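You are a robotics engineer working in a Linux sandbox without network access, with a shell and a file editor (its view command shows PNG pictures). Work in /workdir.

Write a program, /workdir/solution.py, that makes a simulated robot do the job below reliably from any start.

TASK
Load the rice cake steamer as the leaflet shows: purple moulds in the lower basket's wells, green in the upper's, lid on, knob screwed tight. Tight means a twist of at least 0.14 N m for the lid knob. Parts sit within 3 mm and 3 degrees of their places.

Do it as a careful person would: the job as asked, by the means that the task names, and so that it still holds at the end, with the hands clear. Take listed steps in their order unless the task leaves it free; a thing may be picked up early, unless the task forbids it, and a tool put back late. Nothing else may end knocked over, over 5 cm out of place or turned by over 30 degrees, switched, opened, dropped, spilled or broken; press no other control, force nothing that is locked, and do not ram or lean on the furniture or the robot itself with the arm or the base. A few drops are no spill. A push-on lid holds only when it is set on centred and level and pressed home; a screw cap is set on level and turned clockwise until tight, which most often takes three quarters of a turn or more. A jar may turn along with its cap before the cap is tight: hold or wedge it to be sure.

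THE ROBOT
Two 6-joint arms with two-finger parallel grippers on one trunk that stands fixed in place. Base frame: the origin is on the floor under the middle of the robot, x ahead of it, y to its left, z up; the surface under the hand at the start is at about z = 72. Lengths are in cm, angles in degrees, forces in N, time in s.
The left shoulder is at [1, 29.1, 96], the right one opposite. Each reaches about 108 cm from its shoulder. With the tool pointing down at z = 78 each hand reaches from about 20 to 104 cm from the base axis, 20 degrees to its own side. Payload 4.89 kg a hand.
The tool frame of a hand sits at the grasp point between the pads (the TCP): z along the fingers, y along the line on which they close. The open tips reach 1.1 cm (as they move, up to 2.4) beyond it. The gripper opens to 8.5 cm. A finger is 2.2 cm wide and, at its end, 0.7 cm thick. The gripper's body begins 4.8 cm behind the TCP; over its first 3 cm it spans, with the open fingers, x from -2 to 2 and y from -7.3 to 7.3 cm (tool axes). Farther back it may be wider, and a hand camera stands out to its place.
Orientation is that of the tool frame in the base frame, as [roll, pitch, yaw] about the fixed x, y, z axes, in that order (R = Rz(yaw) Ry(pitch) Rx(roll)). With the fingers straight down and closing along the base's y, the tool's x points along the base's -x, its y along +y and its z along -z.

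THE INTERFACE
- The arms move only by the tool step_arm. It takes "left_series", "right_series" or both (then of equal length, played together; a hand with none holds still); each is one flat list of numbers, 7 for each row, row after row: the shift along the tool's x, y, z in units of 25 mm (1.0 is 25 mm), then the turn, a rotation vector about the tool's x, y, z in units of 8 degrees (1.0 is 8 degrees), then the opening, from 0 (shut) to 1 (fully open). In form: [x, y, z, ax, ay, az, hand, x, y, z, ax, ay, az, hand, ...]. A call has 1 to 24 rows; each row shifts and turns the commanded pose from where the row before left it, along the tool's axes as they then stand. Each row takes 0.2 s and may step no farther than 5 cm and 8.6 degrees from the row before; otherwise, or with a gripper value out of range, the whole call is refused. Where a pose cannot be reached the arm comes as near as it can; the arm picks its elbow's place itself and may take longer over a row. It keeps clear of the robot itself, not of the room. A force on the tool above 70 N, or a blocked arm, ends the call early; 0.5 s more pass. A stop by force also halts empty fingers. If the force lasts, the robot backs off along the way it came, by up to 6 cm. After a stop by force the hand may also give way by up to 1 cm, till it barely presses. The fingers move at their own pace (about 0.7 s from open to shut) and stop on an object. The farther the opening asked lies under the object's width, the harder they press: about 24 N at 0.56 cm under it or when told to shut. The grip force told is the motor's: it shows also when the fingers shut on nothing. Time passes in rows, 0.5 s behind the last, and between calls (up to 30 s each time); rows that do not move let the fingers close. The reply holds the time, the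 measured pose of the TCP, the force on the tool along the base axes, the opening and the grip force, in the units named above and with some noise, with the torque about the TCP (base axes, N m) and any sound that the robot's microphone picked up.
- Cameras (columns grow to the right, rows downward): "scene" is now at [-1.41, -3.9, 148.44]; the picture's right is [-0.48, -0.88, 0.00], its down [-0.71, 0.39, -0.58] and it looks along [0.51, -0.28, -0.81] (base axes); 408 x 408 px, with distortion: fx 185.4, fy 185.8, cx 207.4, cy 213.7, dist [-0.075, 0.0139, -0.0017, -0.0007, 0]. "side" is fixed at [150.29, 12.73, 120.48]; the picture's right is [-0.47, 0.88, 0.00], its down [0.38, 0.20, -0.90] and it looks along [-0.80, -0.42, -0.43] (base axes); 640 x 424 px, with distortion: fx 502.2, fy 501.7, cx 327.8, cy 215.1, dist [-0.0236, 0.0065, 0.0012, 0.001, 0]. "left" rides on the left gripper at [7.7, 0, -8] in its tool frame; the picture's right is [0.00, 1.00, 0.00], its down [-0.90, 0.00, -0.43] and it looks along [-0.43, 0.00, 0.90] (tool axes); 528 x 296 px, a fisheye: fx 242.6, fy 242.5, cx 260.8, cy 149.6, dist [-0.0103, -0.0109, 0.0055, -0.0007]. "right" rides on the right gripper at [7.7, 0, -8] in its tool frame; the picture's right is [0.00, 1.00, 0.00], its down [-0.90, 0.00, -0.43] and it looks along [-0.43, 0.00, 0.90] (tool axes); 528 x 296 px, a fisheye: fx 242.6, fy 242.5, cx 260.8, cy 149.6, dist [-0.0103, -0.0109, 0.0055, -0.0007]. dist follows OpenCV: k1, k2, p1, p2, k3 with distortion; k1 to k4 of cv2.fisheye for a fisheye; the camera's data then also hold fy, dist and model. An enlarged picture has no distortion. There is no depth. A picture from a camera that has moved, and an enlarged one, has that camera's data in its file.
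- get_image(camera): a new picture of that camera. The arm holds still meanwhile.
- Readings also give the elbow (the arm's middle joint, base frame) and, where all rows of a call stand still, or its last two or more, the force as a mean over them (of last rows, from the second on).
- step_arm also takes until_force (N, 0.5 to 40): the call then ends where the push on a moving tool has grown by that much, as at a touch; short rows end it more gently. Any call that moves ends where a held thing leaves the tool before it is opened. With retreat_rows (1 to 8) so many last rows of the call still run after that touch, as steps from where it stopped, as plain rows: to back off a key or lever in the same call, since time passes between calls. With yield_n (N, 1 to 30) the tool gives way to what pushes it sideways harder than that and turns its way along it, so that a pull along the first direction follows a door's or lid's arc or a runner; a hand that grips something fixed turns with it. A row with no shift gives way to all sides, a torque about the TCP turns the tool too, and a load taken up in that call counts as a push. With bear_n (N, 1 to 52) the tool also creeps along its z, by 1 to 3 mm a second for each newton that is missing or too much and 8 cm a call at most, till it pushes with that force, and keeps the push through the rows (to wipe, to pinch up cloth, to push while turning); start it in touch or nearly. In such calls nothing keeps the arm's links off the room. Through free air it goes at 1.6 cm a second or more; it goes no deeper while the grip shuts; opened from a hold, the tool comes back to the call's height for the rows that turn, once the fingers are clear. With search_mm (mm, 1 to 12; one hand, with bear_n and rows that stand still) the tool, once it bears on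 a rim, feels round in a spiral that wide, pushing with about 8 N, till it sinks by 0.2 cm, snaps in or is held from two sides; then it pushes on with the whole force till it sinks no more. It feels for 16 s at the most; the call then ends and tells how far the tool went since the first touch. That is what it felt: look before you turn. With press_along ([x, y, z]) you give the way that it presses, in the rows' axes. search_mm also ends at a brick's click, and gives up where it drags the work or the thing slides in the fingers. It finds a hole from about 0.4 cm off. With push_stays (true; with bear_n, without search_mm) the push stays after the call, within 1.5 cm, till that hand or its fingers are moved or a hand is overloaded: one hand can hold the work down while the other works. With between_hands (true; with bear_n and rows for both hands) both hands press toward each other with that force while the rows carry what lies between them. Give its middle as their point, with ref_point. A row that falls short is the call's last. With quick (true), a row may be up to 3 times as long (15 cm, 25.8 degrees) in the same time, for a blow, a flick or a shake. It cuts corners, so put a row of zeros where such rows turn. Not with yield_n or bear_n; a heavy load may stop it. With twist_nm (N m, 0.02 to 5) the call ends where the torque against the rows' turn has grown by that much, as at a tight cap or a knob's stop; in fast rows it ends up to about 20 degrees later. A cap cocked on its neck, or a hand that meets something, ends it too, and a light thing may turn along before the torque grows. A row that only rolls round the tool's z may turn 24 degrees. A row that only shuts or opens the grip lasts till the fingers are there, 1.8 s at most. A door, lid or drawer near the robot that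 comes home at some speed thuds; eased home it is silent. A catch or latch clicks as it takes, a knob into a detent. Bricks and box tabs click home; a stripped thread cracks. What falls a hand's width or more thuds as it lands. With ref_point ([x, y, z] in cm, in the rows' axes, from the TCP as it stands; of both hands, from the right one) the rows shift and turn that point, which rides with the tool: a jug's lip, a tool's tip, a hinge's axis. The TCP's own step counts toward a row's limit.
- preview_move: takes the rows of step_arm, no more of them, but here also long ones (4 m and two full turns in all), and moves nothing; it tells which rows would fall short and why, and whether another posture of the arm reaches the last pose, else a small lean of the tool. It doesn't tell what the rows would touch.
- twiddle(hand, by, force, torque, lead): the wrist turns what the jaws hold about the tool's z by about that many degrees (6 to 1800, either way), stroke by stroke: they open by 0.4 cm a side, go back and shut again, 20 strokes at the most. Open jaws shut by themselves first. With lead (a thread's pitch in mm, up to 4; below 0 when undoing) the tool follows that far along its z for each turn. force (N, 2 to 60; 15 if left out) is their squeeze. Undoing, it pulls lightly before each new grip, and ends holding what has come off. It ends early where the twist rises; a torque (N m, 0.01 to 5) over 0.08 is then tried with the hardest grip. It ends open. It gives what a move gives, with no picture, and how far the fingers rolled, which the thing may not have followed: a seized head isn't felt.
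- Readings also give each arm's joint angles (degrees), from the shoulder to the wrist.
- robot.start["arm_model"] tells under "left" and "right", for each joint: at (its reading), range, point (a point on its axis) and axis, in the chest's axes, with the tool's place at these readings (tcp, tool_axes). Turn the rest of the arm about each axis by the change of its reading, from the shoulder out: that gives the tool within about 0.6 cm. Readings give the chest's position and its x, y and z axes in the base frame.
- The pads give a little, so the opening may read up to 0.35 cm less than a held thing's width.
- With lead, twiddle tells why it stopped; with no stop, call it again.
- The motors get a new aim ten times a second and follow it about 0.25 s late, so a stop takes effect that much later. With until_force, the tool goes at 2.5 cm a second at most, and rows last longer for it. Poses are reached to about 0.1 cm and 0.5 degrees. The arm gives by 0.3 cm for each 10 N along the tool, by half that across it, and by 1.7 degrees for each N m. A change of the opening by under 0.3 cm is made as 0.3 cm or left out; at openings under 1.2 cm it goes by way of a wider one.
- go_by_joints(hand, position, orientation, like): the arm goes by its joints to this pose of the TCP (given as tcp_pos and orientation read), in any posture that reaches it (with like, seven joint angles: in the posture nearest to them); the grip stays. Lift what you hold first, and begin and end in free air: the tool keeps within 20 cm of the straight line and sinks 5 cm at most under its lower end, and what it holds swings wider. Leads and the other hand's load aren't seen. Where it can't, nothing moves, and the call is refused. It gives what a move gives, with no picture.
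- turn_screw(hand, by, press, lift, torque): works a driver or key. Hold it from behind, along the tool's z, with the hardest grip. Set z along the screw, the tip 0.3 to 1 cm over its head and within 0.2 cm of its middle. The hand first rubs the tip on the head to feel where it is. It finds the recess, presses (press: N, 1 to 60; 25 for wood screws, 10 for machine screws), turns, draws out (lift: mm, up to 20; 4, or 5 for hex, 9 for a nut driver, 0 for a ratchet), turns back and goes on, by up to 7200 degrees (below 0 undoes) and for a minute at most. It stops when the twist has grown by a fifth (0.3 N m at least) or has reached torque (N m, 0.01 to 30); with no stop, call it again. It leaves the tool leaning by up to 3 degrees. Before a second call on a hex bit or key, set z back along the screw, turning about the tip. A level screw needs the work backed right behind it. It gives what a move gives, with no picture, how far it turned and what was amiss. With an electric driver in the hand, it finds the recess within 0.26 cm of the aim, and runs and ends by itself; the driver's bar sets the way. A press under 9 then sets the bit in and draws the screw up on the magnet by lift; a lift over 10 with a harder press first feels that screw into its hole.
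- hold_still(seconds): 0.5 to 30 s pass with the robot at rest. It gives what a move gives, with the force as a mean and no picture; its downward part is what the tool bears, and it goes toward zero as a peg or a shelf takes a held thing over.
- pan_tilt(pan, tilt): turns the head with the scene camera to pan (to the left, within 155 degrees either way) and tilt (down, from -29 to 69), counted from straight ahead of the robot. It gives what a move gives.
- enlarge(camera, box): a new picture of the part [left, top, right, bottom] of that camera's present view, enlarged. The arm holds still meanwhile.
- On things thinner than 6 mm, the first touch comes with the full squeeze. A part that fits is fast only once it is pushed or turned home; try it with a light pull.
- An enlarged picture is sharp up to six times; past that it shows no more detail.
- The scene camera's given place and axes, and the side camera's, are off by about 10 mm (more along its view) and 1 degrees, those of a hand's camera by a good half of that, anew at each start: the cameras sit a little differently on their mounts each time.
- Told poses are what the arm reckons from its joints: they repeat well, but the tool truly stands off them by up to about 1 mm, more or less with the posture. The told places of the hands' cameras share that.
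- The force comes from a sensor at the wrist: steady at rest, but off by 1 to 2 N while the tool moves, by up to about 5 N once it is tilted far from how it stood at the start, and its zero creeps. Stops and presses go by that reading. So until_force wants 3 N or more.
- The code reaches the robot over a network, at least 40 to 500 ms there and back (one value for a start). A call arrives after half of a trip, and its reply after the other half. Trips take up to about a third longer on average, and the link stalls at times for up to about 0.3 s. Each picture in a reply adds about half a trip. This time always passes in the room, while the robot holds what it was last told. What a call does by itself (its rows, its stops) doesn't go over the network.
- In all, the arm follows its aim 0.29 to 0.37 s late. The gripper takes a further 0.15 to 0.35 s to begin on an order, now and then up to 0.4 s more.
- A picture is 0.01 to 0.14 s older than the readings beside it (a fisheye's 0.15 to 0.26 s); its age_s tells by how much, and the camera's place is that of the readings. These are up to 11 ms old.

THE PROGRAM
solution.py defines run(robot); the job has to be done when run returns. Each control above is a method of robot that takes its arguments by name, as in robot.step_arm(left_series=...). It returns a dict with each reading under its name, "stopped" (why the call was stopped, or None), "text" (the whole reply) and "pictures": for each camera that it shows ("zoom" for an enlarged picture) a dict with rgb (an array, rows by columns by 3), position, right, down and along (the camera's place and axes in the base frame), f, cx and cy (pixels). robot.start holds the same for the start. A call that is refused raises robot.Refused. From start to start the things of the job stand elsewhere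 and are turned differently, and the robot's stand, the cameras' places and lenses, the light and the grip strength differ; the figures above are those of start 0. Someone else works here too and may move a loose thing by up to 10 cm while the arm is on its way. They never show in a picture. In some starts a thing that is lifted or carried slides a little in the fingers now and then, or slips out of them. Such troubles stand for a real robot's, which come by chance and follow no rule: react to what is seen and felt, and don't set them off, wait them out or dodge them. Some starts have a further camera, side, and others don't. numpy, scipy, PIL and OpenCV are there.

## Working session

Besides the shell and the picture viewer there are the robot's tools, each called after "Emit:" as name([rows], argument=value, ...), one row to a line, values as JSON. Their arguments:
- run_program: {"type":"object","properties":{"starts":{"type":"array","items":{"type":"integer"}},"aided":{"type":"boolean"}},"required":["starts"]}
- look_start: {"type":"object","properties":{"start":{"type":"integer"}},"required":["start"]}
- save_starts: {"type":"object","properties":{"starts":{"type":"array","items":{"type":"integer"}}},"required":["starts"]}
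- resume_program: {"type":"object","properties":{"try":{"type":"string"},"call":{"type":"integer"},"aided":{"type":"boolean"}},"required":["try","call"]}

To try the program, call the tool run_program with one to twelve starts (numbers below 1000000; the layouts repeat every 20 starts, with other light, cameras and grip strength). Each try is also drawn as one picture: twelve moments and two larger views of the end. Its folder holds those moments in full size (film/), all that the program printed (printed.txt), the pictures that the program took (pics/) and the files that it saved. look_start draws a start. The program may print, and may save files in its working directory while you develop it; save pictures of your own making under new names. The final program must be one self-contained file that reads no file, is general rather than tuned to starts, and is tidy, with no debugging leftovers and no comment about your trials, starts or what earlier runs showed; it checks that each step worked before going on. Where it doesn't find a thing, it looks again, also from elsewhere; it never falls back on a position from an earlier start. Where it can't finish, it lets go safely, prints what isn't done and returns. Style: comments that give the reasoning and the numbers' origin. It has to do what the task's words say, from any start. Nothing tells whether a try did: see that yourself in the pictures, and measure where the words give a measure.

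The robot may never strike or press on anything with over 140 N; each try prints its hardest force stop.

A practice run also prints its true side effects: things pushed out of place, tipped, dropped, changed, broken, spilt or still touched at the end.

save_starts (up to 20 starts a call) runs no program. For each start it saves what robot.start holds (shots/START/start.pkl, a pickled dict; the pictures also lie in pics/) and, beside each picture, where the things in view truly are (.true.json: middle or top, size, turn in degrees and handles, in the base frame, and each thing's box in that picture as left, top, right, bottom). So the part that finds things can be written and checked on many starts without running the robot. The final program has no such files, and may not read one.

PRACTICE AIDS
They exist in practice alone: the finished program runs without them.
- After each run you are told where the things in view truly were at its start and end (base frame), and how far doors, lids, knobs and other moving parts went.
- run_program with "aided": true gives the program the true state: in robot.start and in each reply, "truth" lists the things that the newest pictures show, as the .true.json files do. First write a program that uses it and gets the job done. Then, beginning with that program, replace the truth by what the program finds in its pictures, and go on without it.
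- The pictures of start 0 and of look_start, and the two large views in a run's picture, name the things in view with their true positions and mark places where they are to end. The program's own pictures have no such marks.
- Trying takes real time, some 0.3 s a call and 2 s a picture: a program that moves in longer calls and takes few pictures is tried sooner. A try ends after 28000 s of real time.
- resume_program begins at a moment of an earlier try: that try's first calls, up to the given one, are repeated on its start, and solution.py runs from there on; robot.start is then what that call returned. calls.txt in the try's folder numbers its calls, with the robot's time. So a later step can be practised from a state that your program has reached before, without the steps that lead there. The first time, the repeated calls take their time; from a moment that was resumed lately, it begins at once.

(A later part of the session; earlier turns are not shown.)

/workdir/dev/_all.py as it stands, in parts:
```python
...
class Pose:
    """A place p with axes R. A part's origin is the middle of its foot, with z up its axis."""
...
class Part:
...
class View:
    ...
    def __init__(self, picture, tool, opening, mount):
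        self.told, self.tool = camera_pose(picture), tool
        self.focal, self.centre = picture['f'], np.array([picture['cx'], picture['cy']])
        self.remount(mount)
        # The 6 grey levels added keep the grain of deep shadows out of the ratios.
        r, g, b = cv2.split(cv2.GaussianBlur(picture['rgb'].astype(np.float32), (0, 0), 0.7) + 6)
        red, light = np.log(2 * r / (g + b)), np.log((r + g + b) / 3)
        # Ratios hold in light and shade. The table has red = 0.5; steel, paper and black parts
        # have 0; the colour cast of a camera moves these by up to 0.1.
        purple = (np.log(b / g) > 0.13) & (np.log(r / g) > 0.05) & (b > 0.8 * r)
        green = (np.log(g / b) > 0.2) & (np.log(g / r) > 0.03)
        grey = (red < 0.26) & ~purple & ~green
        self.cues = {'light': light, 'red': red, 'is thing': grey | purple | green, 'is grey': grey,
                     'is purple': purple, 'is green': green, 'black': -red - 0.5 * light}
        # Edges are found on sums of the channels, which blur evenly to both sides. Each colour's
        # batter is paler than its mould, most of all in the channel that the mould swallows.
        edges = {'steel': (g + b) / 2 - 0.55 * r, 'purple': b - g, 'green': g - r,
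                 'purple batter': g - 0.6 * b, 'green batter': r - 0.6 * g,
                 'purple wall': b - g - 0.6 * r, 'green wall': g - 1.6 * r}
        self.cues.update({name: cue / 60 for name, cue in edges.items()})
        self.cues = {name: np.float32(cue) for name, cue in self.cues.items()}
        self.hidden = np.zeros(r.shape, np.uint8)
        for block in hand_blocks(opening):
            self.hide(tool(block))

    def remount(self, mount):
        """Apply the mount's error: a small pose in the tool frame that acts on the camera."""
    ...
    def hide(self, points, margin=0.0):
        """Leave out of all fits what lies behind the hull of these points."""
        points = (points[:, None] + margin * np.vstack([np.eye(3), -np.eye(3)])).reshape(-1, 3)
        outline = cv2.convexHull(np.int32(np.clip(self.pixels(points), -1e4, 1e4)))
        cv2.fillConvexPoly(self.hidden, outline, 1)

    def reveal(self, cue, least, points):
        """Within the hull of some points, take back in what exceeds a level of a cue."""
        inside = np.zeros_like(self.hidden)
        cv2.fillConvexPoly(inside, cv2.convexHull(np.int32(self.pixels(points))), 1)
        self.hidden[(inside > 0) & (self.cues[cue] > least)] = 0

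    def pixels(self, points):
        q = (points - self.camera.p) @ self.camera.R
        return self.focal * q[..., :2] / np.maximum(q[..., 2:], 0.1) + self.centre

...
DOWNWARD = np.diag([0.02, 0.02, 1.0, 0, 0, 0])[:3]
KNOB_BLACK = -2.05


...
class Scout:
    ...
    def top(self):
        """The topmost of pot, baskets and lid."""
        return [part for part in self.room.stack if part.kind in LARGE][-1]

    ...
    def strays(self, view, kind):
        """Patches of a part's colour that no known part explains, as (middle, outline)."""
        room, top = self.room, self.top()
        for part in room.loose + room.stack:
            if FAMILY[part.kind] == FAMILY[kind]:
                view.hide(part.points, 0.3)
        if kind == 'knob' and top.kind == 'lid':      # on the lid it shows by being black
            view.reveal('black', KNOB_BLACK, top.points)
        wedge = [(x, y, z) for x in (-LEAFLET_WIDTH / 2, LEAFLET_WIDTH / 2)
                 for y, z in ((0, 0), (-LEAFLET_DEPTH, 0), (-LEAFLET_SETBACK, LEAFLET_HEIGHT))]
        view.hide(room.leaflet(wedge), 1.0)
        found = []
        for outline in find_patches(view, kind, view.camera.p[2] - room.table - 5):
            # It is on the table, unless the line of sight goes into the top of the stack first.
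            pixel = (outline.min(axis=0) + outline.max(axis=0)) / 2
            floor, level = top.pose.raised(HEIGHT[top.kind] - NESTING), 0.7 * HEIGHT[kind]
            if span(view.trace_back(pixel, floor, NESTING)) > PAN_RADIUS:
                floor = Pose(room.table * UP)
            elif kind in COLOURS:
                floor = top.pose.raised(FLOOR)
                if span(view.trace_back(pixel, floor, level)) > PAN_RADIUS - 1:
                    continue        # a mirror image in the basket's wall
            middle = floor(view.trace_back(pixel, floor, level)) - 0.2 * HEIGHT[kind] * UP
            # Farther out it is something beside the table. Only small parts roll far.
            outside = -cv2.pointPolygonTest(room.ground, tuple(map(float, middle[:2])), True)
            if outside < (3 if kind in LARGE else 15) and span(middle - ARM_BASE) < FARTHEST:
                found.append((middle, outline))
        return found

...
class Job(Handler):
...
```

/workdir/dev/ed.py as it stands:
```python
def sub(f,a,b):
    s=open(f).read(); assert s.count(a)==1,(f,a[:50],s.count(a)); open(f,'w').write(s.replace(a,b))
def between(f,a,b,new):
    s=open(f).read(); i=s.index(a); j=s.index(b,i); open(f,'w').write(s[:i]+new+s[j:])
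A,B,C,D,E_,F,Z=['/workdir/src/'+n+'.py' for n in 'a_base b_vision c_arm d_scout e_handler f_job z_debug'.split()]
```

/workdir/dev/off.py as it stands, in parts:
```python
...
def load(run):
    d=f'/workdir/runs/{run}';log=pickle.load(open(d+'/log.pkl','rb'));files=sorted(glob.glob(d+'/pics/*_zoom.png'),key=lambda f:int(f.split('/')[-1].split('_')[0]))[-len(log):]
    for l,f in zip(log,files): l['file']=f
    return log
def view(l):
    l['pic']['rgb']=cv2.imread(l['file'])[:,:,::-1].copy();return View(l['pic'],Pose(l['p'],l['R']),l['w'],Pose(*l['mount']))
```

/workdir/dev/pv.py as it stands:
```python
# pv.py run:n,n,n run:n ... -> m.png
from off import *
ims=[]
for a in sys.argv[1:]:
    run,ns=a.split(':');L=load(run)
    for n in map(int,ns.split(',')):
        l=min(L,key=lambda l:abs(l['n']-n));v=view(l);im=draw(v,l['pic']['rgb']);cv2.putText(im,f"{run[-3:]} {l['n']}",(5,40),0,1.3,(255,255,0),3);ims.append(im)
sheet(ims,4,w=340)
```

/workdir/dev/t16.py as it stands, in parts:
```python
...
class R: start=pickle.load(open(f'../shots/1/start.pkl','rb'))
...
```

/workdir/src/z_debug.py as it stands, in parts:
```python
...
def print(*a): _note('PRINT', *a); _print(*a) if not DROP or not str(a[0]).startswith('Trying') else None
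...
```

Emit:
run_program(starts=[120,121,122,123,124,129], aided=true)

```text
start 120: the program ran to its end; ended at 833 s after 416 calls; force stops 0; side effects: none; picture: runs/026_start120/film.png
truly, at the start (base frame, cm): steamer pot middle [72.0, -32.7, 74.7], turned -180.0 degrees; steamer basket middle [96.0, -35.2, 74.4], turned 146.0 degrees; purple cake mould middle [84.6, -13.7, 73.4], turned 46.0 degrees; purple cake mould middle [92.3, -18.3, 73.4], turned 155.0 degrees; purple cake mould middle [61.3, -17.7, 73.4], turned -158.0 degrees; purple cake mould middle [70.8, -12.0, 73.4], turned -73.0 degrees; purple cake mould middle [54.3, -18.4, 73.4], turned -86.0 degrees; steamer basket middle [47.6, -35.7, 74.4], turned -145.0 degrees; green cake mould middle [53.9, -12.3, 73.4], turned -174.0 degrees; green cake mould middle [74.6, -20.5, 73.4], turned 90.0 degrees; green cake mould middle [29.7, -17.2, 73.4], turned 1.0 degrees; green cake mould middle [35.8, -14.7, 73.4], turned 57.0 degrees; green cake mould middle [45.4, -12.4, 73.4], turned -64.0 degrees; steamer lid middle [107.1, -18.5, 73.9], turned 176.0 degrees; lid knob middle [43.6, -53.0, 73.4], turned 131.0 degrees; steamer leaflet middle [73.2, -54.2, 85.3], turned 180.0 degrees
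truly, at the end (base frame, cm): steamer pot middle [72.0, -32.7, 74.7], turned -180.0 degrees; steamer basket middle [72.1, -32.7, 79.1], turned -180.0 degrees; purple cake mould middle [76.6, -34.2, 78.5], turned 107.0 degrees; purple cake mould middle [72.1, -37.4, 78.5], turned 125.0 degrees; purple cake mould middle [69.4, -29.0, 78.5], turned 92.0 degrees; purple cake mould middle [74.8, -28.9, 78.5], turned -3.0 degrees; purple cake mould middle [67.6, -34.2, 78.5], turned 164.0 degrees; steamer basket middle [72.1, -32.8, 83.2], turned -180.0 degrees; green cake mould middle [76.6, -34.2, 82.6], turned -74.0 degrees; green cake mould middle [72.1, -37.5, 82.6], turned 80.0 degrees; green cake mould middle [67.8, -34.1, 82.6], turned 51.0 degrees; green cake mould middle [69.5, -29.1, 82.6], turned -52.0 degrees; green cake mould middle [74.8, -28.9, 82.6], turned 7.0 degrees; steamer lid middle [72.2, -32.8, 86.8], turned 160.0 degrees; lid knob middle [60.1, -42.4, 73.4], turned -39.0 degrees; steamer leaflet middle [73.2, -54.2, 85.3], turned 180.0 degrees
Stopped: there is no room to grip the knob. Not done: the knob.

start 121: the program ran to its end; ended at 4849 s after 2198 calls; force stops 0; side effects: rs knob on the floor; picture: runs/026_start121/film.png
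truly, at the start (base frame, cm): steamer pot middle [72.0, -32.7, 74.7], turned -180.0 degrees; steamer basket middle [95.5, -35.7, 74.4], turned 140.0 degrees; purple cake mould middle [62.0, -12.8, 73.4], turned 79.0 degrees; purple cake mould middle [78.5, -13.0, 73.4], turned -64.0 degrees; purple cake mould middle [94.4, -12.8, 73.4], turned -48.0 degrees; purple cake mould middle [68.3, -18.7, 73.4], turned -180.0 degrees; purple cake mould middle [55.5, -13.1, 73.4], turned -83.0 degrees; steamer basket middle [48.4, -32.8, 74.4], turned -149.0 degrees; green cake mould middle [29.9, -16.9, 73.4], turned 10.0 degrees; green cake mould middle [78.0, -19.3, 73.4], turned 97.0 degrees; green cake mould middle [30.3, -38.1, 73.4], turned -104.0 degrees; green cake mould middle [46.3, -11.9, 73.4], turned -9.0 degrees; green cake mould middle [30.1, -31.0, 73.4], turned -36.0 degrees; steamer lid middle [109.2, -20.0, 73.9], turned -179.0 degrees; lid knob middle [37.3, -15.2, 73.4], turned -79.0 degrees; steamer leaflet middle [72.0, -53.8, 85.3], turned -180.0 degrees
truly, at the end (base frame, cm): steamer pot middle [72.0, -32.7, 74.7], turned -180.0 degrees; steamer basket middle [72.0, -32.7, 79.1], turned -180.0 degrees; purple cake mould middle [69.4, -29.0, 78.5], turned 170.0 degrees; purple cake mould middle [76.5, -34.1, 78.5], turned -174.0 degrees; purple cake mould middle [72.1, -37.2, 78.5], turned 2.0 degrees; purple cake mould middle [74.8, -29.0, 78.5], turned 110.0 degrees; purple cake mould middle [67.7, -34.1, 78.5], turned -34.0 degrees; steamer basket middle [72.0, -32.7, 83.2], turned 180.0 degrees; green cake mould middle [74.8, -28.9, 82.6], turned 81.0 degrees; green cake mould middle [72.0, -37.4, 82.6], turned 70.0 degrees; green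 cake mould middle [67.6, -34.1, 82.6], turned -75.0 degrees; green cake mould middle [76.5, -34.1, 82.6], turned 51.0 degrees; green cake mould middle [69.3, -28.9, 82.6], turned -132.0 degrees; steamer lid middle [72.0, -32.7, 86.8], turned 166.0 degrees; lid knob middle [30.6, 36.9, 1.4], turned -91.0 degrees
Stopped: no knob was found. Not done: the knob.

start 122: the program ran to its end; ended at 4118 s after 2317 calls; force stops 0; side effects: rs knob on the floor; picture: runs/026_start122/film.png
truly, at the start (base frame, cm): steamer pot middle [72.0, -32.7, 74.7], turned -180.0 degrees; steamer basket middle [96.5, -35.0, 74.4], turned 146.0 degrees; purple cake mould middle [78.3, -17.6, 73.4], turned 80.0 degrees; purple cake mould middle [84.6, -17.4, 73.4], turned 78.0 degrees; purple cake mould middle [96.2, -11.1, 73.4], turned -146.0 degrees; purple cake mould middle [70.5, -18.6, 73.4], turned -167.0 degrees; purple cake mould middle [86.1, -10.4, 73.4], turned -97.0 degrees; steamer basket middle [48.5, -35.9, 74.4], turned -142.0 degrees; green cake mould middle [53.5, -15.7, 73.4], turned 17.0 degrees; green cake mould middle [63.0, -11.9, 73.4], turned -48.0 degrees; green cake mould middle [34.1, -18.0, 73.4], turned -13.0 degrees; green cake mould middle [33.0, -54.5, 73.4], turned -32.0 degrees; green cake mould middle [70.4, -11.6, 73.4], turned -17.0 degrees; steamer lid middle [109.2, -17.7, 73.9], turned 178.0 degrees; lid knob middle [30.9, -25.0, 73.4], turned 139.0 degrees; steamer leaflet middle [72.0, -53.9, 85.3], turned -180.0 degrees
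truly, at the end (base frame, cm): steamer pot middle [72.0, -32.7, 74.7], turned -180.0 degrees; steamer basket middle [72.2, -32.8, 79.1], turned -180.0 degrees; purple cake mould middle [69.5, -29.0, 78.5], turned 20.0 degrees; purple cake mould middle [74.9, -29.0, 78.5], turned 139.0 degrees; purple cake mould middle [72.2, -37.5, 78.5], turned 114.0 degrees; purple cake mould middle [67.8, -34.3, 78.5], turned -87.0 degrees; purple cake mould middle [76.7, -34.1, 78.5], turned -47.0 degrees; steamer basket middle [72.3, -32.9, 83.2], turned -179.0 degrees; green cake mould middle [75.0, -29.1, 82.6], turned 87.0 degrees; green cake mould middle [76.7, -34.3, 82.6], turned 12.0 degrees; green cake mould middle [69.5, -29.1, 82.6], turned 47.0 degrees; green cake mould middle [67.9, -34.4, 82.6], turned -61.0 degrees; green cake mould middle [72.4, -37.5, 82.6], turned -47.0 degrees; steamer lid middle [72.4, -33.0, 86.8], turned 139.0 degrees; lid knob middle [31.6, 17.9, 1.5], turned -49.0 degrees; steamer leaflet middle [72.0, -53.9, 85.3], turned -180.0 degrees
Stopped: the fingers missed the knob. Not done: the knob.

start 123: the program ran to its end; ended at 1742 s after 909 calls; force stops 0; side effects: none; picture: runs/026_start123/film.png
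truly, at the start (base frame, cm): steamer pot middle [72.0, -32.7, 74.7], turned -180.0 degrees; steamer basket middle [95.2, -35.9, 74.4], turned 142.0 degrees; purple cake mould middle [87.8, -12.6, 73.4], turned -118.0 degrees; purple cake mould middle [90.0, -18.9, 73.4], turned 180.0 degrees; purple cake mould middle [59.0, -11.8, 73.4], turned -173.0 degrees; purple cake mould middle [67.1, -11.7, 73.4], turned 172.0 degrees; purple cake mould middle [72.7, -19.3, 73.4], turned 172.0 degrees; steamer basket middle [47.7, -35.5, 74.4], turned -147.0 degrees; green cake mould middle [39.3, -13.9, 73.4], turned 130.0 degrees; green cake mould middle [55.1, -18.2, 73.4], turned -47.0 degrees; green cake mould middle [30.0, -22.8, 73.4], turned -15.0 degrees; green cake mould middle [30.7, -33.1, 73.4], turned 175.0 degrees; green cake mould middle [74.7, -11.4, 73.4], turned 165.0 degrees; steamer lid middle [108.7, -17.7, 73.9], turned 178.0 degrees; lid knob middle [45.8, -14.9, 73.4], turned -131.0 degrees; steamer leaflet middle [77.7, -54.7, 85.3], turned -180.0 degrees
truly, at the end (base frame, cm): steamer pot middle [72.0, -32.7, 74.7], turned 180.0 degrees; steamer basket middle [72.0, -32.7, 79.1], turned -180.0 degrees; purple cake mould middle [76.5, -34.1, 78.5], turned 142.0 degrees; purple cake mould middle [72.1, -37.3, 78.5], turned -160.0 degrees; purple cake mould middle [67.7, -34.1, 78.5], turned -123.0 degrees; purple cake mould middle [69.4, -28.9, 78.5], turned -128.0 degrees; purple cake mould middle [74.7, -28.9, 78.5], turned 142.0 degrees; steamer basket middle [71.9, -32.8, 83.2], turned -180.0 degrees; green cake mould middle [74.5, -29.1, 82.6], turned -159.0 degrees; green cake mould middle [76.4, -34.2, 82.6], turned 13.0 degrees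; green cake mould middle [69.2, -29.1, 82.6], turned 45.0 degrees; green cake mould middle [67.5, -34.2, 82.6], turned 165.0 degrees; green cake mould middle [72.0, -37.3, 82.6], turned 135.0 degrees; steamer lid middle [72.0, -32.7, 86.8], turned 152.0 degrees; lid knob middle [72.0, -32.7, 89.1], turned 77.0 degrees; steamer leaflet middle [77.7, -54.7, 85.3], turned -180.0 degrees
The knob is tight at 0.24 N m.
The steamer is loaded and closed.

start 124: the program ran to its end; ended at 663 s after 405 calls; force stops 0; side effects: none; picture: runs/026_start124/film.png
truly, at the start (base frame, cm): steamer pot middle [72.0, -32.7, 74.7], turned -180.0 degrees; steamer basket middle [96.5, -35.2, 74.4], turned 140.0 degrees; purple cake mould middle [72.6, -12.1, 73.4], turned -112.0 degrees; purple cake mould middle [93.3, -16.4, 73.4], turned 138.0 degrees; purple cake mould middle [75.7, -19.2, 73.4], turned -58.0 degrees; purple cake mould middle [84.5, -12.8, 73.4], turned -98.0 degrees; purple cake mould middle [55.5, -15.8, 73.4], turned -162.0 degrees; steamer basket middle [48.5, -35.9, 74.4], turned -142.0 degrees; green cake mould middle [30.9, -14.0, 73.4], turned 138.0 degrees; green cake mould middle [62.2, -12.6, 73.4], turned 119.0 degrees; green cake mould middle [43.5, -18.0, 73.4], turned 152.0 degrees; green cake mould middle [30.7, -32.2, 73.4], turned -80.0 degrees; green cake mould middle [39.2, -10.8, 73.4], turned 150.0 degrees; steamer lid middle [107.2, -19.7, 73.9], turned -180.0 degrees; lid knob middle [28.9, -23.8, 73.4], turned -107.0 degrees; steamer leaflet middle [72.0, -53.8, 85.3], turned -180.0 degrees
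truly, at the end (base frame, cm): steamer pot middle [72.0, -32.7, 74.7], turned -180.0 degrees; steamer basket middle [72.1, -32.7, 79.1], turned -180.0 degrees; purple cake mould middle [69.5, -28.9, 78.5], turned -51.0 degrees; purple cake mould middle [72.2, -37.3, 78.5], turned 159.0 degrees; purple cake mould middle [74.9, -29.0, 78.5], turned -88.0 degrees; purple cake mould middle [76.6, -34.0, 78.5], turned 161.0 degrees; purple cake mould middle [67.8, -34.0, 78.5], turned -112.0 degrees; steamer basket middle [72.1, -32.7, 83.2], turned -180.0 degrees; green cake mould middle [69.4, -29.1, 82.6], turned 28.0 degrees; green cake mould middle [72.1, -37.4, 82.6], turned 159.0 degrees; green cake mould middle [74.8, -29.0, 82.6], turned -148.0 degrees; green cake mould middle [67.8, -34.2, 82.6], turned -30.0 degrees; green cake mould middle [76.6, -34.2, 82.6], turned -140.0 degrees; steamer lid middle [72.1, -32.8, 86.8], turned 159.0 degrees; lid knob middle [25.1, -37.2, 73.5], turned 169.0 degrees
Stopped: the arm stopped (it fell short of its aim). Not done: the knob.

start 129: the program ran to its end; ended at 696 s after 419 calls; force stops 0; side effects: none; picture: runs/026_start129/film.png
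truly, at the start (base frame, cm): steamer pot middle [72.0, -27.7, 74.7], turned -180.0 degrees; steamer basket middle [98.1, -30.5, 74.4], turned 140.0 degrees; purple cake mould middle [88.7, -12.9, 73.4], turned 74.0 degrees; purple cake mould middle [72.5, -11.2, 73.4], turned 82.0 degrees; purple cake mould middle [55.0, -12.9, 73.4], turned 16.0 degrees; purple cake mould middle [78.8, -10.0, 73.4], turned 94.0 degrees; purple cake mould middle [62.3, -14.2, 73.4], turned 174.0 degrees; steamer basket middle [48.5, -30.9, 74.4], turned -142.0 degrees; green cake mould middle [35.0, -9.9, 73.4], turned -18.0 degrees; green cake mould middle [42.2, -12.9, 73.4], turned 45.0 degrees; green cake mould middle [65.6, -7.3, 73.4], turned 29.0 degrees; green cake mould middle [28.3, -8.3, 73.4], turned -25.0 degrees; green cake mould middle [57.2, -6.3, 73.4], turned 168.0 degrees; steamer lid middle [107.6, -13.3, 73.9], turned -176.0 degrees; lid knob middle [31.0, -34.0, 73.4], turned -133.0 degrees; steamer leaflet middle [72.0, -48.8, 85.3], turned -180.0 degrees
truly, at the end (base frame, cm): steamer pot middle [72.0, -27.7, 74.7], turned -180.0 degrees; steamer basket middle [72.1, -27.6, 79.1], turned -180.0 degrees; purple cake mould middle [72.1, -32.2, 78.5], turned 44.0 degrees; purple cake mould middle [74.8, -23.7, 78.5], turned 153.0 degrees; purple cake mould middle [67.8, -29.0, 78.5], turned -104.0 degrees; purple cake mould middle [76.6, -28.9, 78.5], turned 124.0 degrees; purple cake mould middle [69.3, -23.8, 78.5], turned -126.0 degrees; steamer basket middle [72.1, -27.7, 83.2], turned 180.0 degrees; green cake mould middle [69.5, -23.9, 82.6], turned -98.0 degrees; green cake mould middle [74.9, -23.9, 82.6], turned 105.0 degrees; green cake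 mould middle [72.2, -32.3, 82.6], turned -1.0 degrees; green cake mould middle [67.9, -29.0, 82.6], turned 15.0 degrees; green cake mould middle [76.6, -29.1, 82.6], turned -132.0 degrees; steamer lid middle [72.1, -27.7, 86.8], turned 178.0 degrees; lid knob middle [61.9, -37.3, 73.5], turned -136.0 degrees; steamer leaflet middle [72.0, -48.8, 85.3], turned -180.0 degrees
Stopped: there is no room to grip the knob. Not done: the knob.
```

```bash
cd /workdir/dev && for d in ../runs/019* ../runs/02[0-6]*; do [ -f $d/notes.txt ] && awk -v d=$(basename $d) '/picked/{p=$0; drop=0} /DROPPED/{drop=1} /STOP/{s=$0} /slipped/{ if(!drop) {print d; print "   " substr(p,1,70); print "   " substr(s,1,170); t=1} } /tracked/{if(t){print "   " substr($0,1,150); t=0}}' $d/notes.txt; done; ls ../runs | grep -E "^01[0-9]" | wc -l
```

```text
019_start3
   [249 t477] picked knob [ 38.09 -18.95  71.97] err [-0.01  0.05 -0.08] 
   [250 t480] STOP stopped in row 12 (right hand): the held thing left the tool; the commanded pose is now the measured one ['heard: thud'] [43.84, -21.23, 93.91] 0.0
020_start2
   [338 t627] picked lid [ 99.88 -18.68  72.07] err [-0.02  0.02  0.12] t
   [343 t635] STOP stopped in row 6 (right hand): the held thing left the tool; the commanded pose  [] [72.26, -32.23, 91.89] 0.0
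   [347 t641] tracked lid [ 71.95 -32.64  87.62] -> [(array([ 72.04, -32.59,  87.27]), 'err [0.04 0.01 0.47] tilt 0.0/0', -1)]
020_start3
   [324 t588] picked knob [ 45.81 -14.82  71.99] err [ 0.01  0.08 -0.06] 
   [332 t606] STOP stopped in row 12 (right hand): the force on the tool passed its limit at 84 N ( [] [82.89, -21.49, 84.43] 1.6
   [346 t627] tracked knob [ 82.96 -21.6   82.19] -> [(array([ 76.91, -28.95,  88.08]), 'err [-5.49 -6.75  6.68] tilt 81.7/64', np.float64(1.84))]
021_start12
   [286 t499] picked knob [ 29.39 -28.41  72.  ] err [-0.01 -0.01 -0.05] 
   [287 t505] STOP stopped in row 22 (right hand): the held thing left the tool; the commanded pose [] [55.41, -31.28, 83.68] 0.0
   [297 t518] tracked knob [ 55.76 -31.13  81.39] -> [(array([ 53.2 , -31.03,  73.35]), 'err [ 0.   -0.13 -0.05] tilt 0.0/0', np.float64(1.59))]
021_start3
   [172 t325] picked lid [108.77 -17.63  71.94] err [ 0.07  0.07 -0.01] t
   [195 t365] STOP stopped in row 4 (right hand): the held thing left the tool; the commanded pose  [] [43.06, -28.57, 80.82] 0.0
   [205 t379] tracked basket [ 47.64 -35.5   78.86] -> [(array([ 47.65, -35.26,  75.21]), 'err [ 0.25 -0.06  0.81] tilt 175.6/0 yaw -3.8', np.float64(0.8
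023_start111
   [277 t486] picked knob [ 36.91 -12.34  72.06] err [0.01 0.06 0.01] til
   [278 t489] STOP stopped in row 9 (right hand): the held thing left the tool; the commanded pose  [] [57.58, -24.22, 86.52] 0.0
   [289 t509] tracked knob [ 57.56 -24.21  84.18] -> [(array([ 52.37, -21.07,  73.41]), 'err [0.07 0.03 0.01] tilt 0.0/0')] 1
024_start121
   [241 t522] picked green [ 30.33 -38.1   72.09] err [0.03 0.   0.09] ti
   [265 t570] STOP stopped in row 4 (right hand): the held thing left the tool; the commanded pose  [] [100.37, -20.14, 82.04] 0.0
   [277 t592] tracked lid [100.03 -20.01  78.46] -> [(array([100.12, -20.09,  74.04]), 'err [0.02 0.01 0.14] tilt 0.0/0')] 2
024_start121
   [241 t522] picked green [ 30.33 -38.1   72.09] err [0.03 0.   0.09] ti
   [286 t611] STOP stopped in row 4 (right hand): the held thing left the tool; the commanded pose  [] [100.55, -20.25, 82.12] 0.0
   [298 t632] tracked lid [100.16 -20.11  78.55] -> [(array([ 99.88, -20.75,  74.04]), 'err [-0.02  0.05  0.14] tilt 0.0/0')] 2
024_start121
   [307 t651] picked lid [ 99.86 -20.79  72.09] err [-0.04  0.01  0.14] t
   [308 t654] STOP stopped in row 7 (right hand): the held thing left the tool; the commanded pose  [] [84.61, -17.58, 89.82] 0.0
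   [320 t675] tracked lid [ 84.31 -17.48  86.26] -> [(array([ 91.72, -19.05,  74.04]), 'err [0.02 0.05 0.14] tilt 0.0/0')] 2
026_start122
   [278 t483] picked lid [ 77.21 -23.76  79.65] err [ 0.12  0.1  -0.01] t
   
   [323 t557] tracked lid [ 84.71 -15.14  74.86] -> [(array([ 84.33, -15.28,  74.  ]), 'err [ 0.03 -0.08  0.1 ] tilt 0.0/0')] 2
26
```

```bash
cd /workdir/dev && for s in 120 124 129; do echo == $s; grep -E "DROPPED knob|tracked knob|picked knob|PRINT" ../runs/026_start$s/notes.txt | sed -n '/knob/,$p' | grep -v "slipped" | sed -e 's/np.float64//g; s/array//g; s/  */ /g' | cut -c1-135 | awk '!s[substr($0,index($0,"]"),40)]++' | head -12; done
```

```text
== 120
[281 t558] picked knob [ 43.67 -53.07 72.04] err [ 0.07 -0.07 -0.01] tilt 0.0/0 [-0. 0. 3.65] 0.1 3.27
[284 t568] DROPPED knob 26 32 0 [ 67.66 -36.14 90.53]
[301 t601] tracked knob [ 67.68 -36.1 96.91] -> [] 0
[313 t631] tracked knob [ 51.78 -65.75 74.74] -> [(([ 60.15, -42.53, 73.46]), 'err [ 0.05 -0.13 0.06] tilt 176.6/180')] 1
[325 t655] tracked knob [ 59.66 -41.93 74.74] -> [(([ 60.15, -42.53, 73.46]), 'err [ 0.05 -0.13 0.06] tilt 176.6/180')] 1
[325 t655] PRINT Trying again: there is no room to grip the knob.
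[335 t674] tracked knob [ 60.15 -42.53 73.46] -> [(([ 60.14, -42.51, 73.49]), 'err [ 0.04 -0.11 0.09] tilt 176.4/180')] 1
[347 t698] tracked knob [ 60.14 -42.51 73.49] -> [(([ 60.17, -42.5 , 73.46]), 'err [ 0.07 -0.1 0.06] tilt 176.4/180')] 1
[357 t716] tracked knob [ 60.17 -42.5 73.46] -> [(([ 60.17, -42.51, 73.45]), 'err [ 0.07 -0.11 0.05] tilt 176.5/180')] 1
[369 t741] tracked knob [ 60.17 -42.51 73.45] -> [(([ 60.15, -42.5 , 73.45]), 'err [ 0.05 -0.1 0.05] tilt 176.9/180')] 1
[379 t759] tracked knob [ 60.15 -42.5 73.45] -> [(([ 60.14, -42.47, 73.46]), 'err [ 0.04 -0.07 0.06] tilt 176.1/180')] 1
[391 t784] tracked knob [ 60.14 -42.47 73.46] -> [(([ 60.15, -42.51, 73.46]), 'err [ 0.05 -0.11 0.06] tilt 177.3/180')] 1
== 124
[307 t506] picked knob [ 28.98 -23.84 72.02] err [ 0.08 -0.04 -0.03] tilt 0.0/0 [-0.14 -0. 3.63] 5.9 3.28
[310 t513] DROPPED knob 14 16 0 [ 69.37 -32.22 91.92]
[327 t542] tracked knob [ 69.39 -32.25 98.27] -> [] 0
[330 t550] PRINT Trying again: the arm stopped (it fell short of its aim).
[363 t602] tracked knob [ 24.06 -44.09 74.72] -> [] 0
[402 t660] PRINT Stopped: the arm stopped (it fell short of its aim). Not done: the knob.
== 129
[305 t506] picked knob [ 31.09 -34.05 72.05] err [ 0.09 -0.05 -0. ] tilt 0.0/0 [-0.48 0. 3.59] 12.1 3.2
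[308 t512] DROPPED knob 15 18 0 [ 67.63 -28.34 90.48]
[324 t540] tracked knob [ 67.63 -28.36 96.84] -> [(([ 61.97, -37.38, 73.52]), 'err [ 0.07 -0.08 0.02] tilt 72.4/70')] 1
[324 t540] PRINT Trying again: there is no room to grip the knob.
[336 t559] tracked knob [ 61.97 -37.38 73.52] -> [(([ 61.97, -37.35, 73.49]), 'err [ 0.07 -0.05 -0.01] tilt 70.7/70')] 1
[348 t577] tracked knob [ 61.97 -37.35 73.49] -> [(([ 61.95, -37.39, 73.54]), 'err [ 0.05 -0.09 0.04] tilt 72.6/70')] 1
[358 t596] tracked knob [ 61.95 -37.39 73.54] -> [(([ 61.95, -37.35, 73.52]), 'err [ 0.05 -0.05 0.02] tilt 72.4/70')] 1
[370 t614] tracked knob [ 61.95 -37.35 73.52] -> [(([ 61.95, -37.46, 73.55]), 'err [ 0.05 -0.16 0.05] tilt 71.2/70')] 1
[380 t632] tracked knob [ 61.95 -37.46 73.55] -> [(([ 61.95, -37.39, 73.5 ]), 'err [ 0.05 -0.09 -0. ] tilt 71.0/70')] 1
[392 t650] tracked knob [ 61.95 -37.39 73.5 ] -> [(([ 61.95, -37.38, 73.57]), 'err [ 0.05 -0.08 0.07] tilt 71.7/70')] 1
[404 t672] tracked knob [ 61.95 -37.38 73.57] -> [(([ 61.95, -37.35, 73.53]), 'err [ 0.05 -0.05 0.03] tilt 73.1/70')] 1
[416 t690] tracked knob [ 61.95 -37.35 73.53] -> [(([ 61.93, -37.43, 73.58]), 'err [ 0.03 -0.13 0.08] tilt 70.6/70')] 1
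```

```bash
cd /workdir/dev && for s in 122 123; do echo == $s; grep -E "DROPPED knob|tracked knob|picked knob|PRINT|knob outl" ../runs/026_start$s/notes.txt | sed -n '/knob/,$p' | grep -v "slipped" | grep -v -E "\-> \[\] 0" | sed -e 's/np.float64//g; s/array//g; s/  */ /g; s/[()]//g' | cut -c1-125 | grep -v -E "knob outlines \[(0\.[3-9]|[1-9]\.)" | head -22; done; grep -E "^\[(32[0-9]|33[0-9]) " ../runs/026_start124/notes.txt | cut -c1-200
```

```text
== 122
[357 t610] picked knob [ 30.98 -24.99 72.05] err [0.08 0.01 0. ] tilt 0.0/0 [0.01 0. 3.69] 0.1 3.23
[360 t617] DROPPED knob 16 16 0 [ 71.96 -32.66 90.32]
[504 t883] knob outlines [0.09, 66, 0.15, 91, 0.15, 60, 0.13, 74, 0.18, 87, 0.1, 27]
[504 t883] tracked knob [ 67.3 -32.39 90.85] -> [[ 69.12, -32.55, 89.41], 'err [-0.28 0.15 0.41] tilt 176.6/6'] 1
[518 t908] tracked knob [95.04 1.85 74.75] -> [[ 69.12, -32.55, 89.41], 'err [-0.28 0.15 0.41] tilt 176.6/6'] 1
[524 t922] picked knob [ 69.05 -32.53 90.76] err [-0.28 0.15 0.41] tilt 176.6/6 [-0.35 0.01 -0.26] 170.5 3.23
[540 t950] knob outlines [0.05, 89, 0.05, 89, 0.15, 75, 0.16, 75, 0.23, 159, 0.2, 0]
[540 t950] tracked knob [ 59.34 -24.8 73.59] -> [[ 59.24, -24.73, 73.64], 'err [ 0.14 -0.03 0.04] tilt 88.8/90'] 1
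[547 t968] picked knob [ 60.53 -25.14 73.61] err [ 0.14 -0.03 0.04] tilt 88.8/90 [ 1.17 -0.09 3.25] 34.9 3.2
[564 t1001] knob outlines [0.05, 2, 0.09, 172, 0.13, 120, 0.14, 115, 0.16, 89, 0.17, 107]
[564 t1001] tracked knob [ 59.4 -24.8 73.38] -> [[ 59.35, -24.75, 73.4 ], 'err [0.05 0.05 0. ] tilt 0.0/0'] 1
[570 t1010] PRINT Trying again: the fingers met something above the knob.
[582 t1029] knob outlines [0.08, 143, 0.05, 2, 0.07, 164, 0.14, 96, 0.15, 95, 0.11, 116]
[582 t1029] tracked knob [ 59.36 -24.77 73.4 ] -> [[ 59.39, -24.74, 73.4 ], 'err [0.09 0.06 0. ] tilt 0.0/0'] 1
[591 t1045] picked knob [ 59.39 -24.74 72.05] err [0.09 0.06 0. ] tilt 0.0/0 [-0.02 0. 3.76] 0.1 3.23
[594 t1054] DROPPED knob 25 30 0 [ 70.54 -31.73 91.91]
[767 t1357] knob outlines [0.17, 164, 0.17, 164, 0.19, 104, 0.17, 65, 0.19, 101, 0.21, 81]
[767 t1357] tracked knob [ 65.73 -29.24 90.85] -> [[ 67.06, -29.77, 89.82], 'err [-0.84 0.23 1.22] tilt 65.0/16'] 1
[783 t1387] tracked knob [ 70. -32.81 90.85] -> [[ 67.06, -29.77, 89.82], 'err [-0.84 0.23 1.22] tilt 65.0/16'] 1
[789 t1399] picked knob [ 67.21 -30.99 89.25] err [-0.84 0.23 1.22] tilt 65.0/16 [0.4 0.11 3.61] 11.1 2.91
[810 t1434] knob outlines [0.17, 160, 0.1, 90, 0.19, 46, 0.21, 86, 0.21, 88, 0.27, 81]
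[810 t1434] tracked knob [ 63.86 -20.24 74.57] -> [[ 63.76, -19.74, 73.66], 'err [0.06 0.06 0.06] tilt 90.0/90'] 1
== 123
[317 t556] picked knob [ 45.79 -14.78 72.02] err [-0.01 0.12 -0.03] tilt 0.0/0 [-0.01 0. 3.67] 0.0 3.24
[320 t563] DROPPED knob 15 20 0 [ 66.7 -29.04 90.51]
[455 t820] knob outlines [0.04, 1, 0.12, 146, 0.1, 161, 0.14, 90, 0.12, 124, 0.13, 115]
[455 t820] tracked knob [ 43.68 -11.1 74.72] -> [[ 43.74, -11.06, 73.37], 'err [ 0.04 0.04 -0.03] tilt 0.0/0'] 1
[468 t850] tracked knob [ 55.67 -53.73 74.72] -> [[ 43.74, -11.06, 73.37], 'err [ 0.04 0.04 -0.03] tilt 0.0/0'] 1
[477 t867] picked knob [ 43.72 -11.09 72.02] err [ 0.02 0.01 -0.03] tilt 0.0/0 [-0.01 0. 3.59] 0.1 3.2
[480 t872] DROPPED knob 7 13 0 [ 61.02 -24.42 86.36]
[492 t892] knob outlines [0.02, 179, 0.12, 70, 0.12, 70, 0.15, 70, 0.08, 0, 0.15, 70]
[492 t892] tracked knob [ 61.04 -24.37 92.71] -> [[ 55.25, -36.32, 73.47], 'err [0.05 0.08 0.07] tilt 178.7/180'] 1
[498 t906] picked knob [ 55.27 -36.3 74.82] err [0.05 0.08 0.07] tilt 178.7/180 [ 1.11 -0.03 0.94] 124.8 3.15
[515 t940] knob outlines [0.04, 74, 0.04, 74, 0.13, 73, 0.13, 73, 0.13, 74, 0.15, 90]
[515 t940] tracked knob [ 55.06 -36.64 73.49] -> [[ 55.05, -36.43, 73.5 ], 'err [-0.05 0.07 0. ] tilt 73.5/72'] 1
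[521 t954] picked knob [ 54.84 -35.16 73.12] err [-0.05 0.07 0. ] tilt 73.5/72 [1.5 0.02 2.88] 49.7 3.15
[538 t986] knob outlines [0.04, 1, 0.1, 155, 0.11, 62, 0.13, 98, 0.12, 97, 0.14, 87]
[538 t986] tracked knob [ 54.97 -36.65 73.43] -> [[ 54.98, -36.63, 73.37], 'err [-0.02 0.07 -0.03] tilt 0.0/0'] 1
[547 t1001] picked knob [ 55. -36.57 72.02] err [ 0. 0.13 -0.03] tilt 0.0/0 [0.06 0. 3.65] 0.1 3.29
[551 t1012] DROPPED knob 29 30 0 [ 71.83 -32.61 90.31]
[589 t1080] knob outlines [0.03, 178, 0.14, 70, 0.14, 70, 0.15, 70, 0.16, 70, 0.08, 0]
[589 t1080] tracked knob [ 55.61 -56.14 74.72] -> [[ 52.43, -37.6 , 73.48], 'err [0.03 0.1 0.08] tilt 177.8/180'] 1
[595 t1095] picked knob [ 52.47 -37.64 74.83] err [0.03 0.1 0.08] tilt 177.8/180 [ 1. -0. 1.06] 123.7 3.29
[799 t1493] knob outlines [0.23, 171, 0.27, 70, 0.36, 66, 0.47, 91, 0.4, 69, 0.38, 70]
[799 t1493] tracked knob [ 75.71 -24.14 74.72] -> [[ 76.04, -25.92, 73.51], 'err [23.84 12.68 0.01] tilt 171.5/72'] 1
[327 t542] tracked knob [ 69.39 -32.25  98.27] -> [] 0
[330 t550] PRINT Trying again: the arm stopped (it fell short of its aim).
[335 t556] PRINT Trying again: the arm stopped (it fell short of its aim).
```

```bash
cd /workdir/dev && grep -E "^\[(59[5-9]|6[0-4][0-9]|8[0-9][0-9]) " ../runs/026_start123/notes.txt | sed -e 's/np.float64//g; s/array//g; s/  */ /g; s/[()]//g' | cut -c1-125 | head -24; python3 pv.py 026_start122:365,367,369,500,502,504,763,767 026_start123:556,606,608,610
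```

```text
[595 t1095] picked knob [ 52.47 -37.64 74.83] err [0.03 0.1 0.08] tilt 177.8/180 [ 1. -0. 1.06] 123.7 3.29
[599 t1107] lowered -0.01 [ 0.04 0.02 -0.01] [-0.4 -2.3 1.7]
[613 t1129] tracked knob [ 52.02 -38.12 73.65] -> [] 0
[628 t1156] knob outlines [3.84, 89, 3.84, 89, 4.12, 104, 4.03, 79, 4.34, 46, 3.57, 71]
[628 t1156] tracked knob [ 52.05 -38.48 74.72] -> [] 0
[640 t1177] knob outlines [1.1, 133, 0.88, 100, 0.94, 64, 0.94, 64, 1.0, 149, 0.97, 157]
[640 t1177] tracked knob [ 54.88 -58.09 74.72] -> [] 0
[813 t1517] tracked knob [ 76.04 -25.92 73.51] -> [] 0
[823 t1538] knob outlines [0.07, 78, 0.07, 78, 0.16, 77, 0.16, 77, 0.16, 82, 0.16, 82]
[823 t1538] tracked knob [ 54.79 -58.11 74.72] -> [[ 52.18, -38.52, 73.54], 'err [-0.02 0.08 0.04] tilt 77.6/72'] 1
[835 t1560] tracked knob [87.47 -3.67 74.72] -> [[ 52.18, -38.52, 73.54], 'err [-0.02 0.08 0.04] tilt 77.6/72'] 1
[841 t1574] picked knob [ 51.43 -39.6 73.25] err [-0.02 0.08 0.04] tilt 77.6/72 [1.47 0.16 3.04] 47.7 3.24
[845 t1583] lowered 0.13 [0.01 0. 0.13] [-0.8 -2.6 2.3]
[855 t1601] knob outlines [0.13, 2, 0.16, 159, 0.17, 53, 0.21, 92, 0.23, 98, 0.22, 97]
[855 t1601] tracked knob [ 51.99 -38.14 73.57] -> [[ 52.05, -37.84, 73.37], 'err [ 0.05 0.06 -0.03] tilt 0.0/0'] 1
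[857 t1604] refit lid err [0. 0.07 0.07] tilt 0.0/0
[864 t1617] picked knob [ 52.03 -37.77 72.02] err [ 0.03 0.13 -0.03] tilt 0.0/0 [-0.06 0. 3.64] 0.0 3.2
[866 t1623] held knob True [0.02 0.02 3.61] 0.0 err [0.02 0.01 0.04] tilt 0.1/0
[869 t1628] lowered -0.15 [ 0.02 -0. -0.15] [ 0.4 -1.4 0.7]
[899 t1729] STOP stopped in row 6 right hand: the torque grew by the amount asked; the commande [] [71.95, -32.69, 91.06] 3.2
```

View /workdir/m.png

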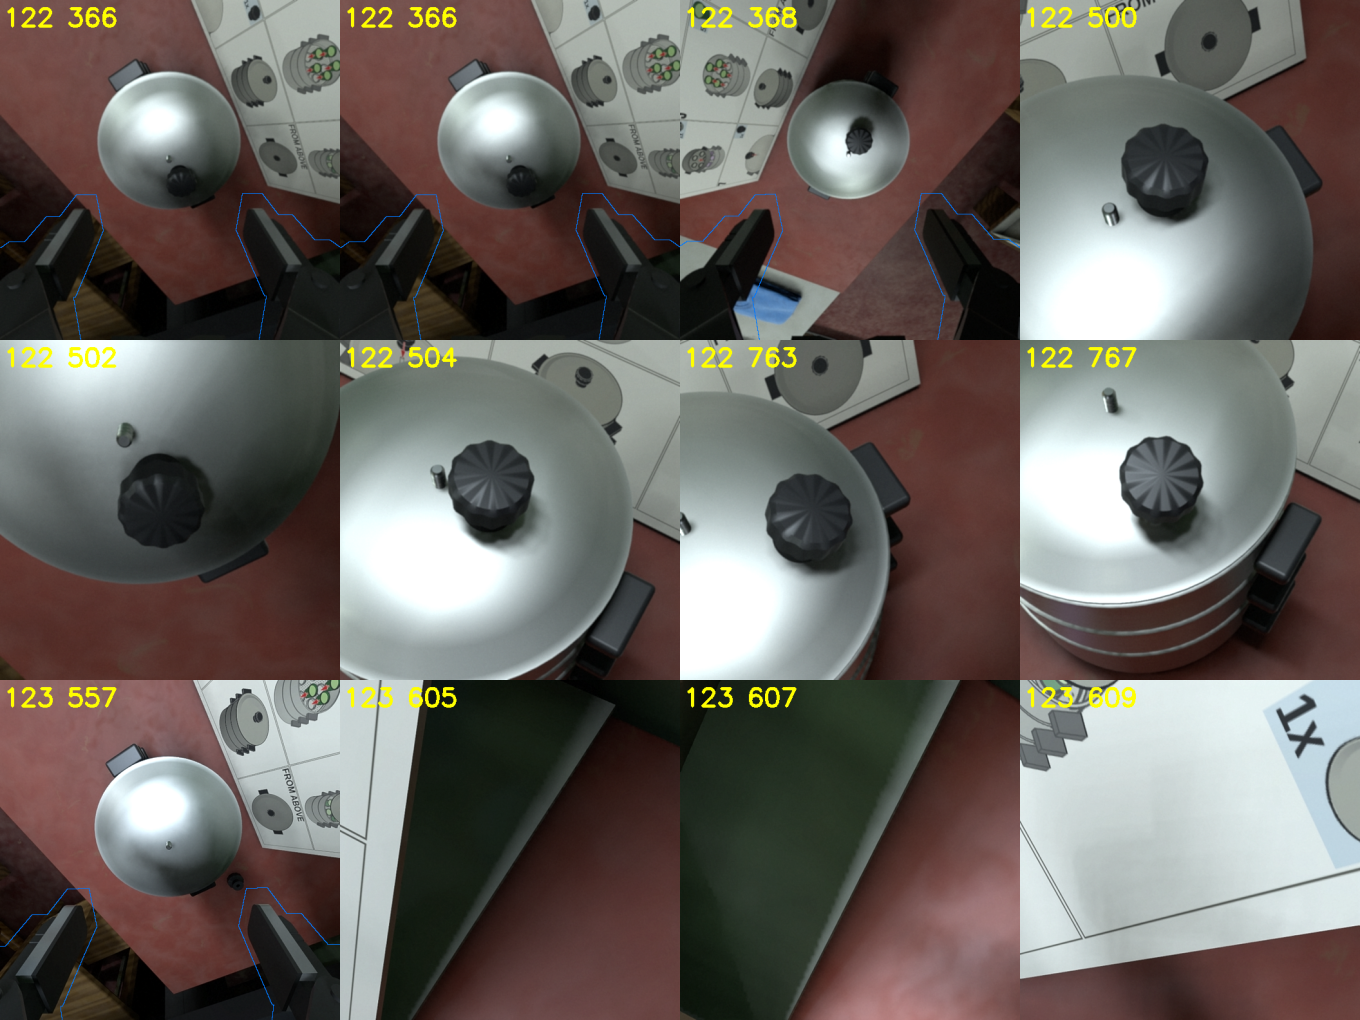

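```bash
cd /workdir/dev && cat > e14.py <<'EOF'
from ed import *
between(B,"    def reveal(self","    def pixels(self",'''    def clear_lid(self, lid):
        """Let a hidden lid pass for bare table, so that a knob on it shows by being darker."""
        shown = np.zeros_like(self.hidden)
        cv2.fillConvexPoly(shown, cv2.convexHull(np.int32(self.pixels(lid.points))), 1)
        shown = (shown > self.fingers)
        size = int(5 * self.focal / np.linalg.norm(self.camera.p - lid.middle))     # 5 cm
        light = np.where(shown, self.cues['light'], 0).astype(np.float32)
        darker = cv2.morphologyEx(light, cv2.MORPH_BLACKHAT, np.ones((size, size)))
        self.hidden[shown], self.cues['is grey'][shown] = 0, darker[shown] > 0.45

''')
sub(B,"""            self.hide(tool(block))
""","""            self.hide(tool(block))
        self.fingers = self.hidden.copy()
""")
sub(B,"KNOB_BLACK = -2.05\n","")
sub(D,"""        if kind == 'knob' and top.kind == 'lid':      # on the lid it shows by being black
            view.reveal('black', KNOB_BLACK, top.points)
""","")
sub(D,"""        view.hide(room.leaflet(wedge), 1.0)
""","""        view.hide(room.leaflet(wedge), 1.0)
        if kind == 'knob' and top.kind == 'lid':
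            view.clear_lid(top)
""")
EOF
python3 e14.py && cat > t27.py <<'EOF'
from t16 import *
rows=[]
for run in ['026_start120','026_start121','026_start122','026_start123','026_start124','026_start129','024_start121','024_start129','023_start111']:
    L=load(run);last=None;cnt=0
    for l in L:
        T=[t for t in l['truth'] or [] if t['name']=='lid knob']
        if not any(k=='lid' and st for k,_,_,st in l['parts']) or l['held'] or not ('track_down' in l['tag'] or 'sweep' in l['tag']) or any(k=='knob' for k,*_ in l['parts']): continue
        cnt+=1
        if cnt>60 and cnt%6: continue
        J=Job(R);room=J.room;room.leaflet=Pose(*l['leaflet']);room.ground=l['ground'];room.table=l['table']
        for k,p,Rm,st in l['parts']: (room.stack if st else room.loose).append(Part(k,Pose(p,Rm)))
        v=view(l);S=J.strays(v,'knob');t=np.array(T[0]['centre']) if T else None;hit=False
        for mid,o in S:
            sc=v.focal/((mid-v.camera.p)@v.camera.R[:,2]);(_,(a,b),_)=cv2.minAreaRect(o);m=cv2.fillPoly(np.zeros_like(v.hidden),[o],1)>0
            ok=t is not None and np.linalg.norm(v.pixels(t)-o.mean(0))/sc<1.8;hit|=ok
            edge=np.pad(cv2.dilate(v.hidden,np.ones((7,7))),4,constant_values=1)[o[:,1]+4,o[:,0]+4].mean()
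            rows.append((run,l['n'],ok,cv2.contourArea(o)/(np.pi*(1.62*sc)**2),max(a,b)/sc,min(a,b)/sc,np.median(v.cues['light'][m])-np.median(v.cues['light']),edge,*mid))
        if t is not None and not hit and t[2]>70:
            u=np.int32(v.pixels(t))
            if 20<u.min() and u.max()<len(v.hidden)-20: rows.append((run,l['n'],None,v.hidden[u[1],u[0]],0,0,0,0,*t))
pickle.dump(rows,open('rows.pkl','wb'))
for ok in (True,False):
    X=np.array([r[3:8] for r in rows if r[2] is not None and r[2]==ok]);print(ok,len(X));print(np.percentile(X,[0,3,10,50,90,97,100],axis=0))
print('missed',[(r[0][-3:],r[1],int(r[3]),np.round(r[8:]).tolist()) for r in rows if r[2] is None][:40])
EOF
time python3 t27.py
```

```text
True 279
[[ 0.    0.16  0.09 -1.59  0.  ]
 [ 0.01  0.38  0.15 -1.    0.  ]
 [ 0.02  0.53  0.29 -0.83  0.  ]
 [ 0.66  2.97  2.59 -0.55  0.  ]
 [ 0.89  3.36  3.02 -0.14  0.37]
 [ 1.    3.67  3.18  0.17  0.46]
 [ 1.35  4.63  3.71  0.38  0.57]]
False 950
[[ 0.01  0.43  0.23 -2.36  0.  ]
 [ 0.04  0.88  0.52 -2.03  0.  ]
 [ 0.08  1.23  0.69 -1.15  0.  ]
 [ 0.22  2.35  1.24 -0.05  0.  ]
 [ 1.55  7.59  3.75  0.26  0.28]
 [ 2.86 11.31  5.3   0.5   0.53]
 [ 6.5  23.98 10.01  0.91  1.  ]]
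missed [('122', 366, 0, [69.0, -33.0, 89.0]), ('122', 368, 0, [69.0, -33.0, 89.0]), ('122', 413, 0, [69.0, -33.0, 89.0]), ('122', 415, 0, [69.0, -33.0, 89.0]), ('122', 417, 0, [69.0, -33.0, 89.0]), ('122', 419, 0, [69.0, -33.0, 89.0]), ('122', 421, 0, [69.0, -33.0, 89.0]), ('122', 437, 0, [69.0, -33.0, 89.0]), ('122', 451, 0, [69.0, -33.0, 89.0]), ('122', 498, 0, [69.0, -33.0, 89.0]), ('122', 731, 0, [68.0, -30.0, 89.0]), ('122', 767, 0, [68.0, -30.0, 89.0]), ('123', 406, 1, [44.0, -11.0, 73.0]), ('123', 603, 0, [52.0, -39.0, 74.0]), ('123', 750, 0, [52.0, -39.0, 74.0]), ('123', 849, 0, [52.0, -38.0, 73.0]), ('124', 351, 0, [25.0, -37.0, 74.0]), ('124', 353, 0, [25.0, -37.0, 74.0]), ('129', 318, 0, [62.0, -37.0, 74.0]), ('129', 322, 0, [62.0, -37.0, 74.0]), ('129', 332, 0, [62.0, -37.0, 74.0]), ('129', 402, 1, [62.0, -37.0, 74.0]), ('121', 740, 1, [61.0, -22.0, 74.0])]
real	0m18.645s
user	0m18.368s
sys	0m0.444s
```

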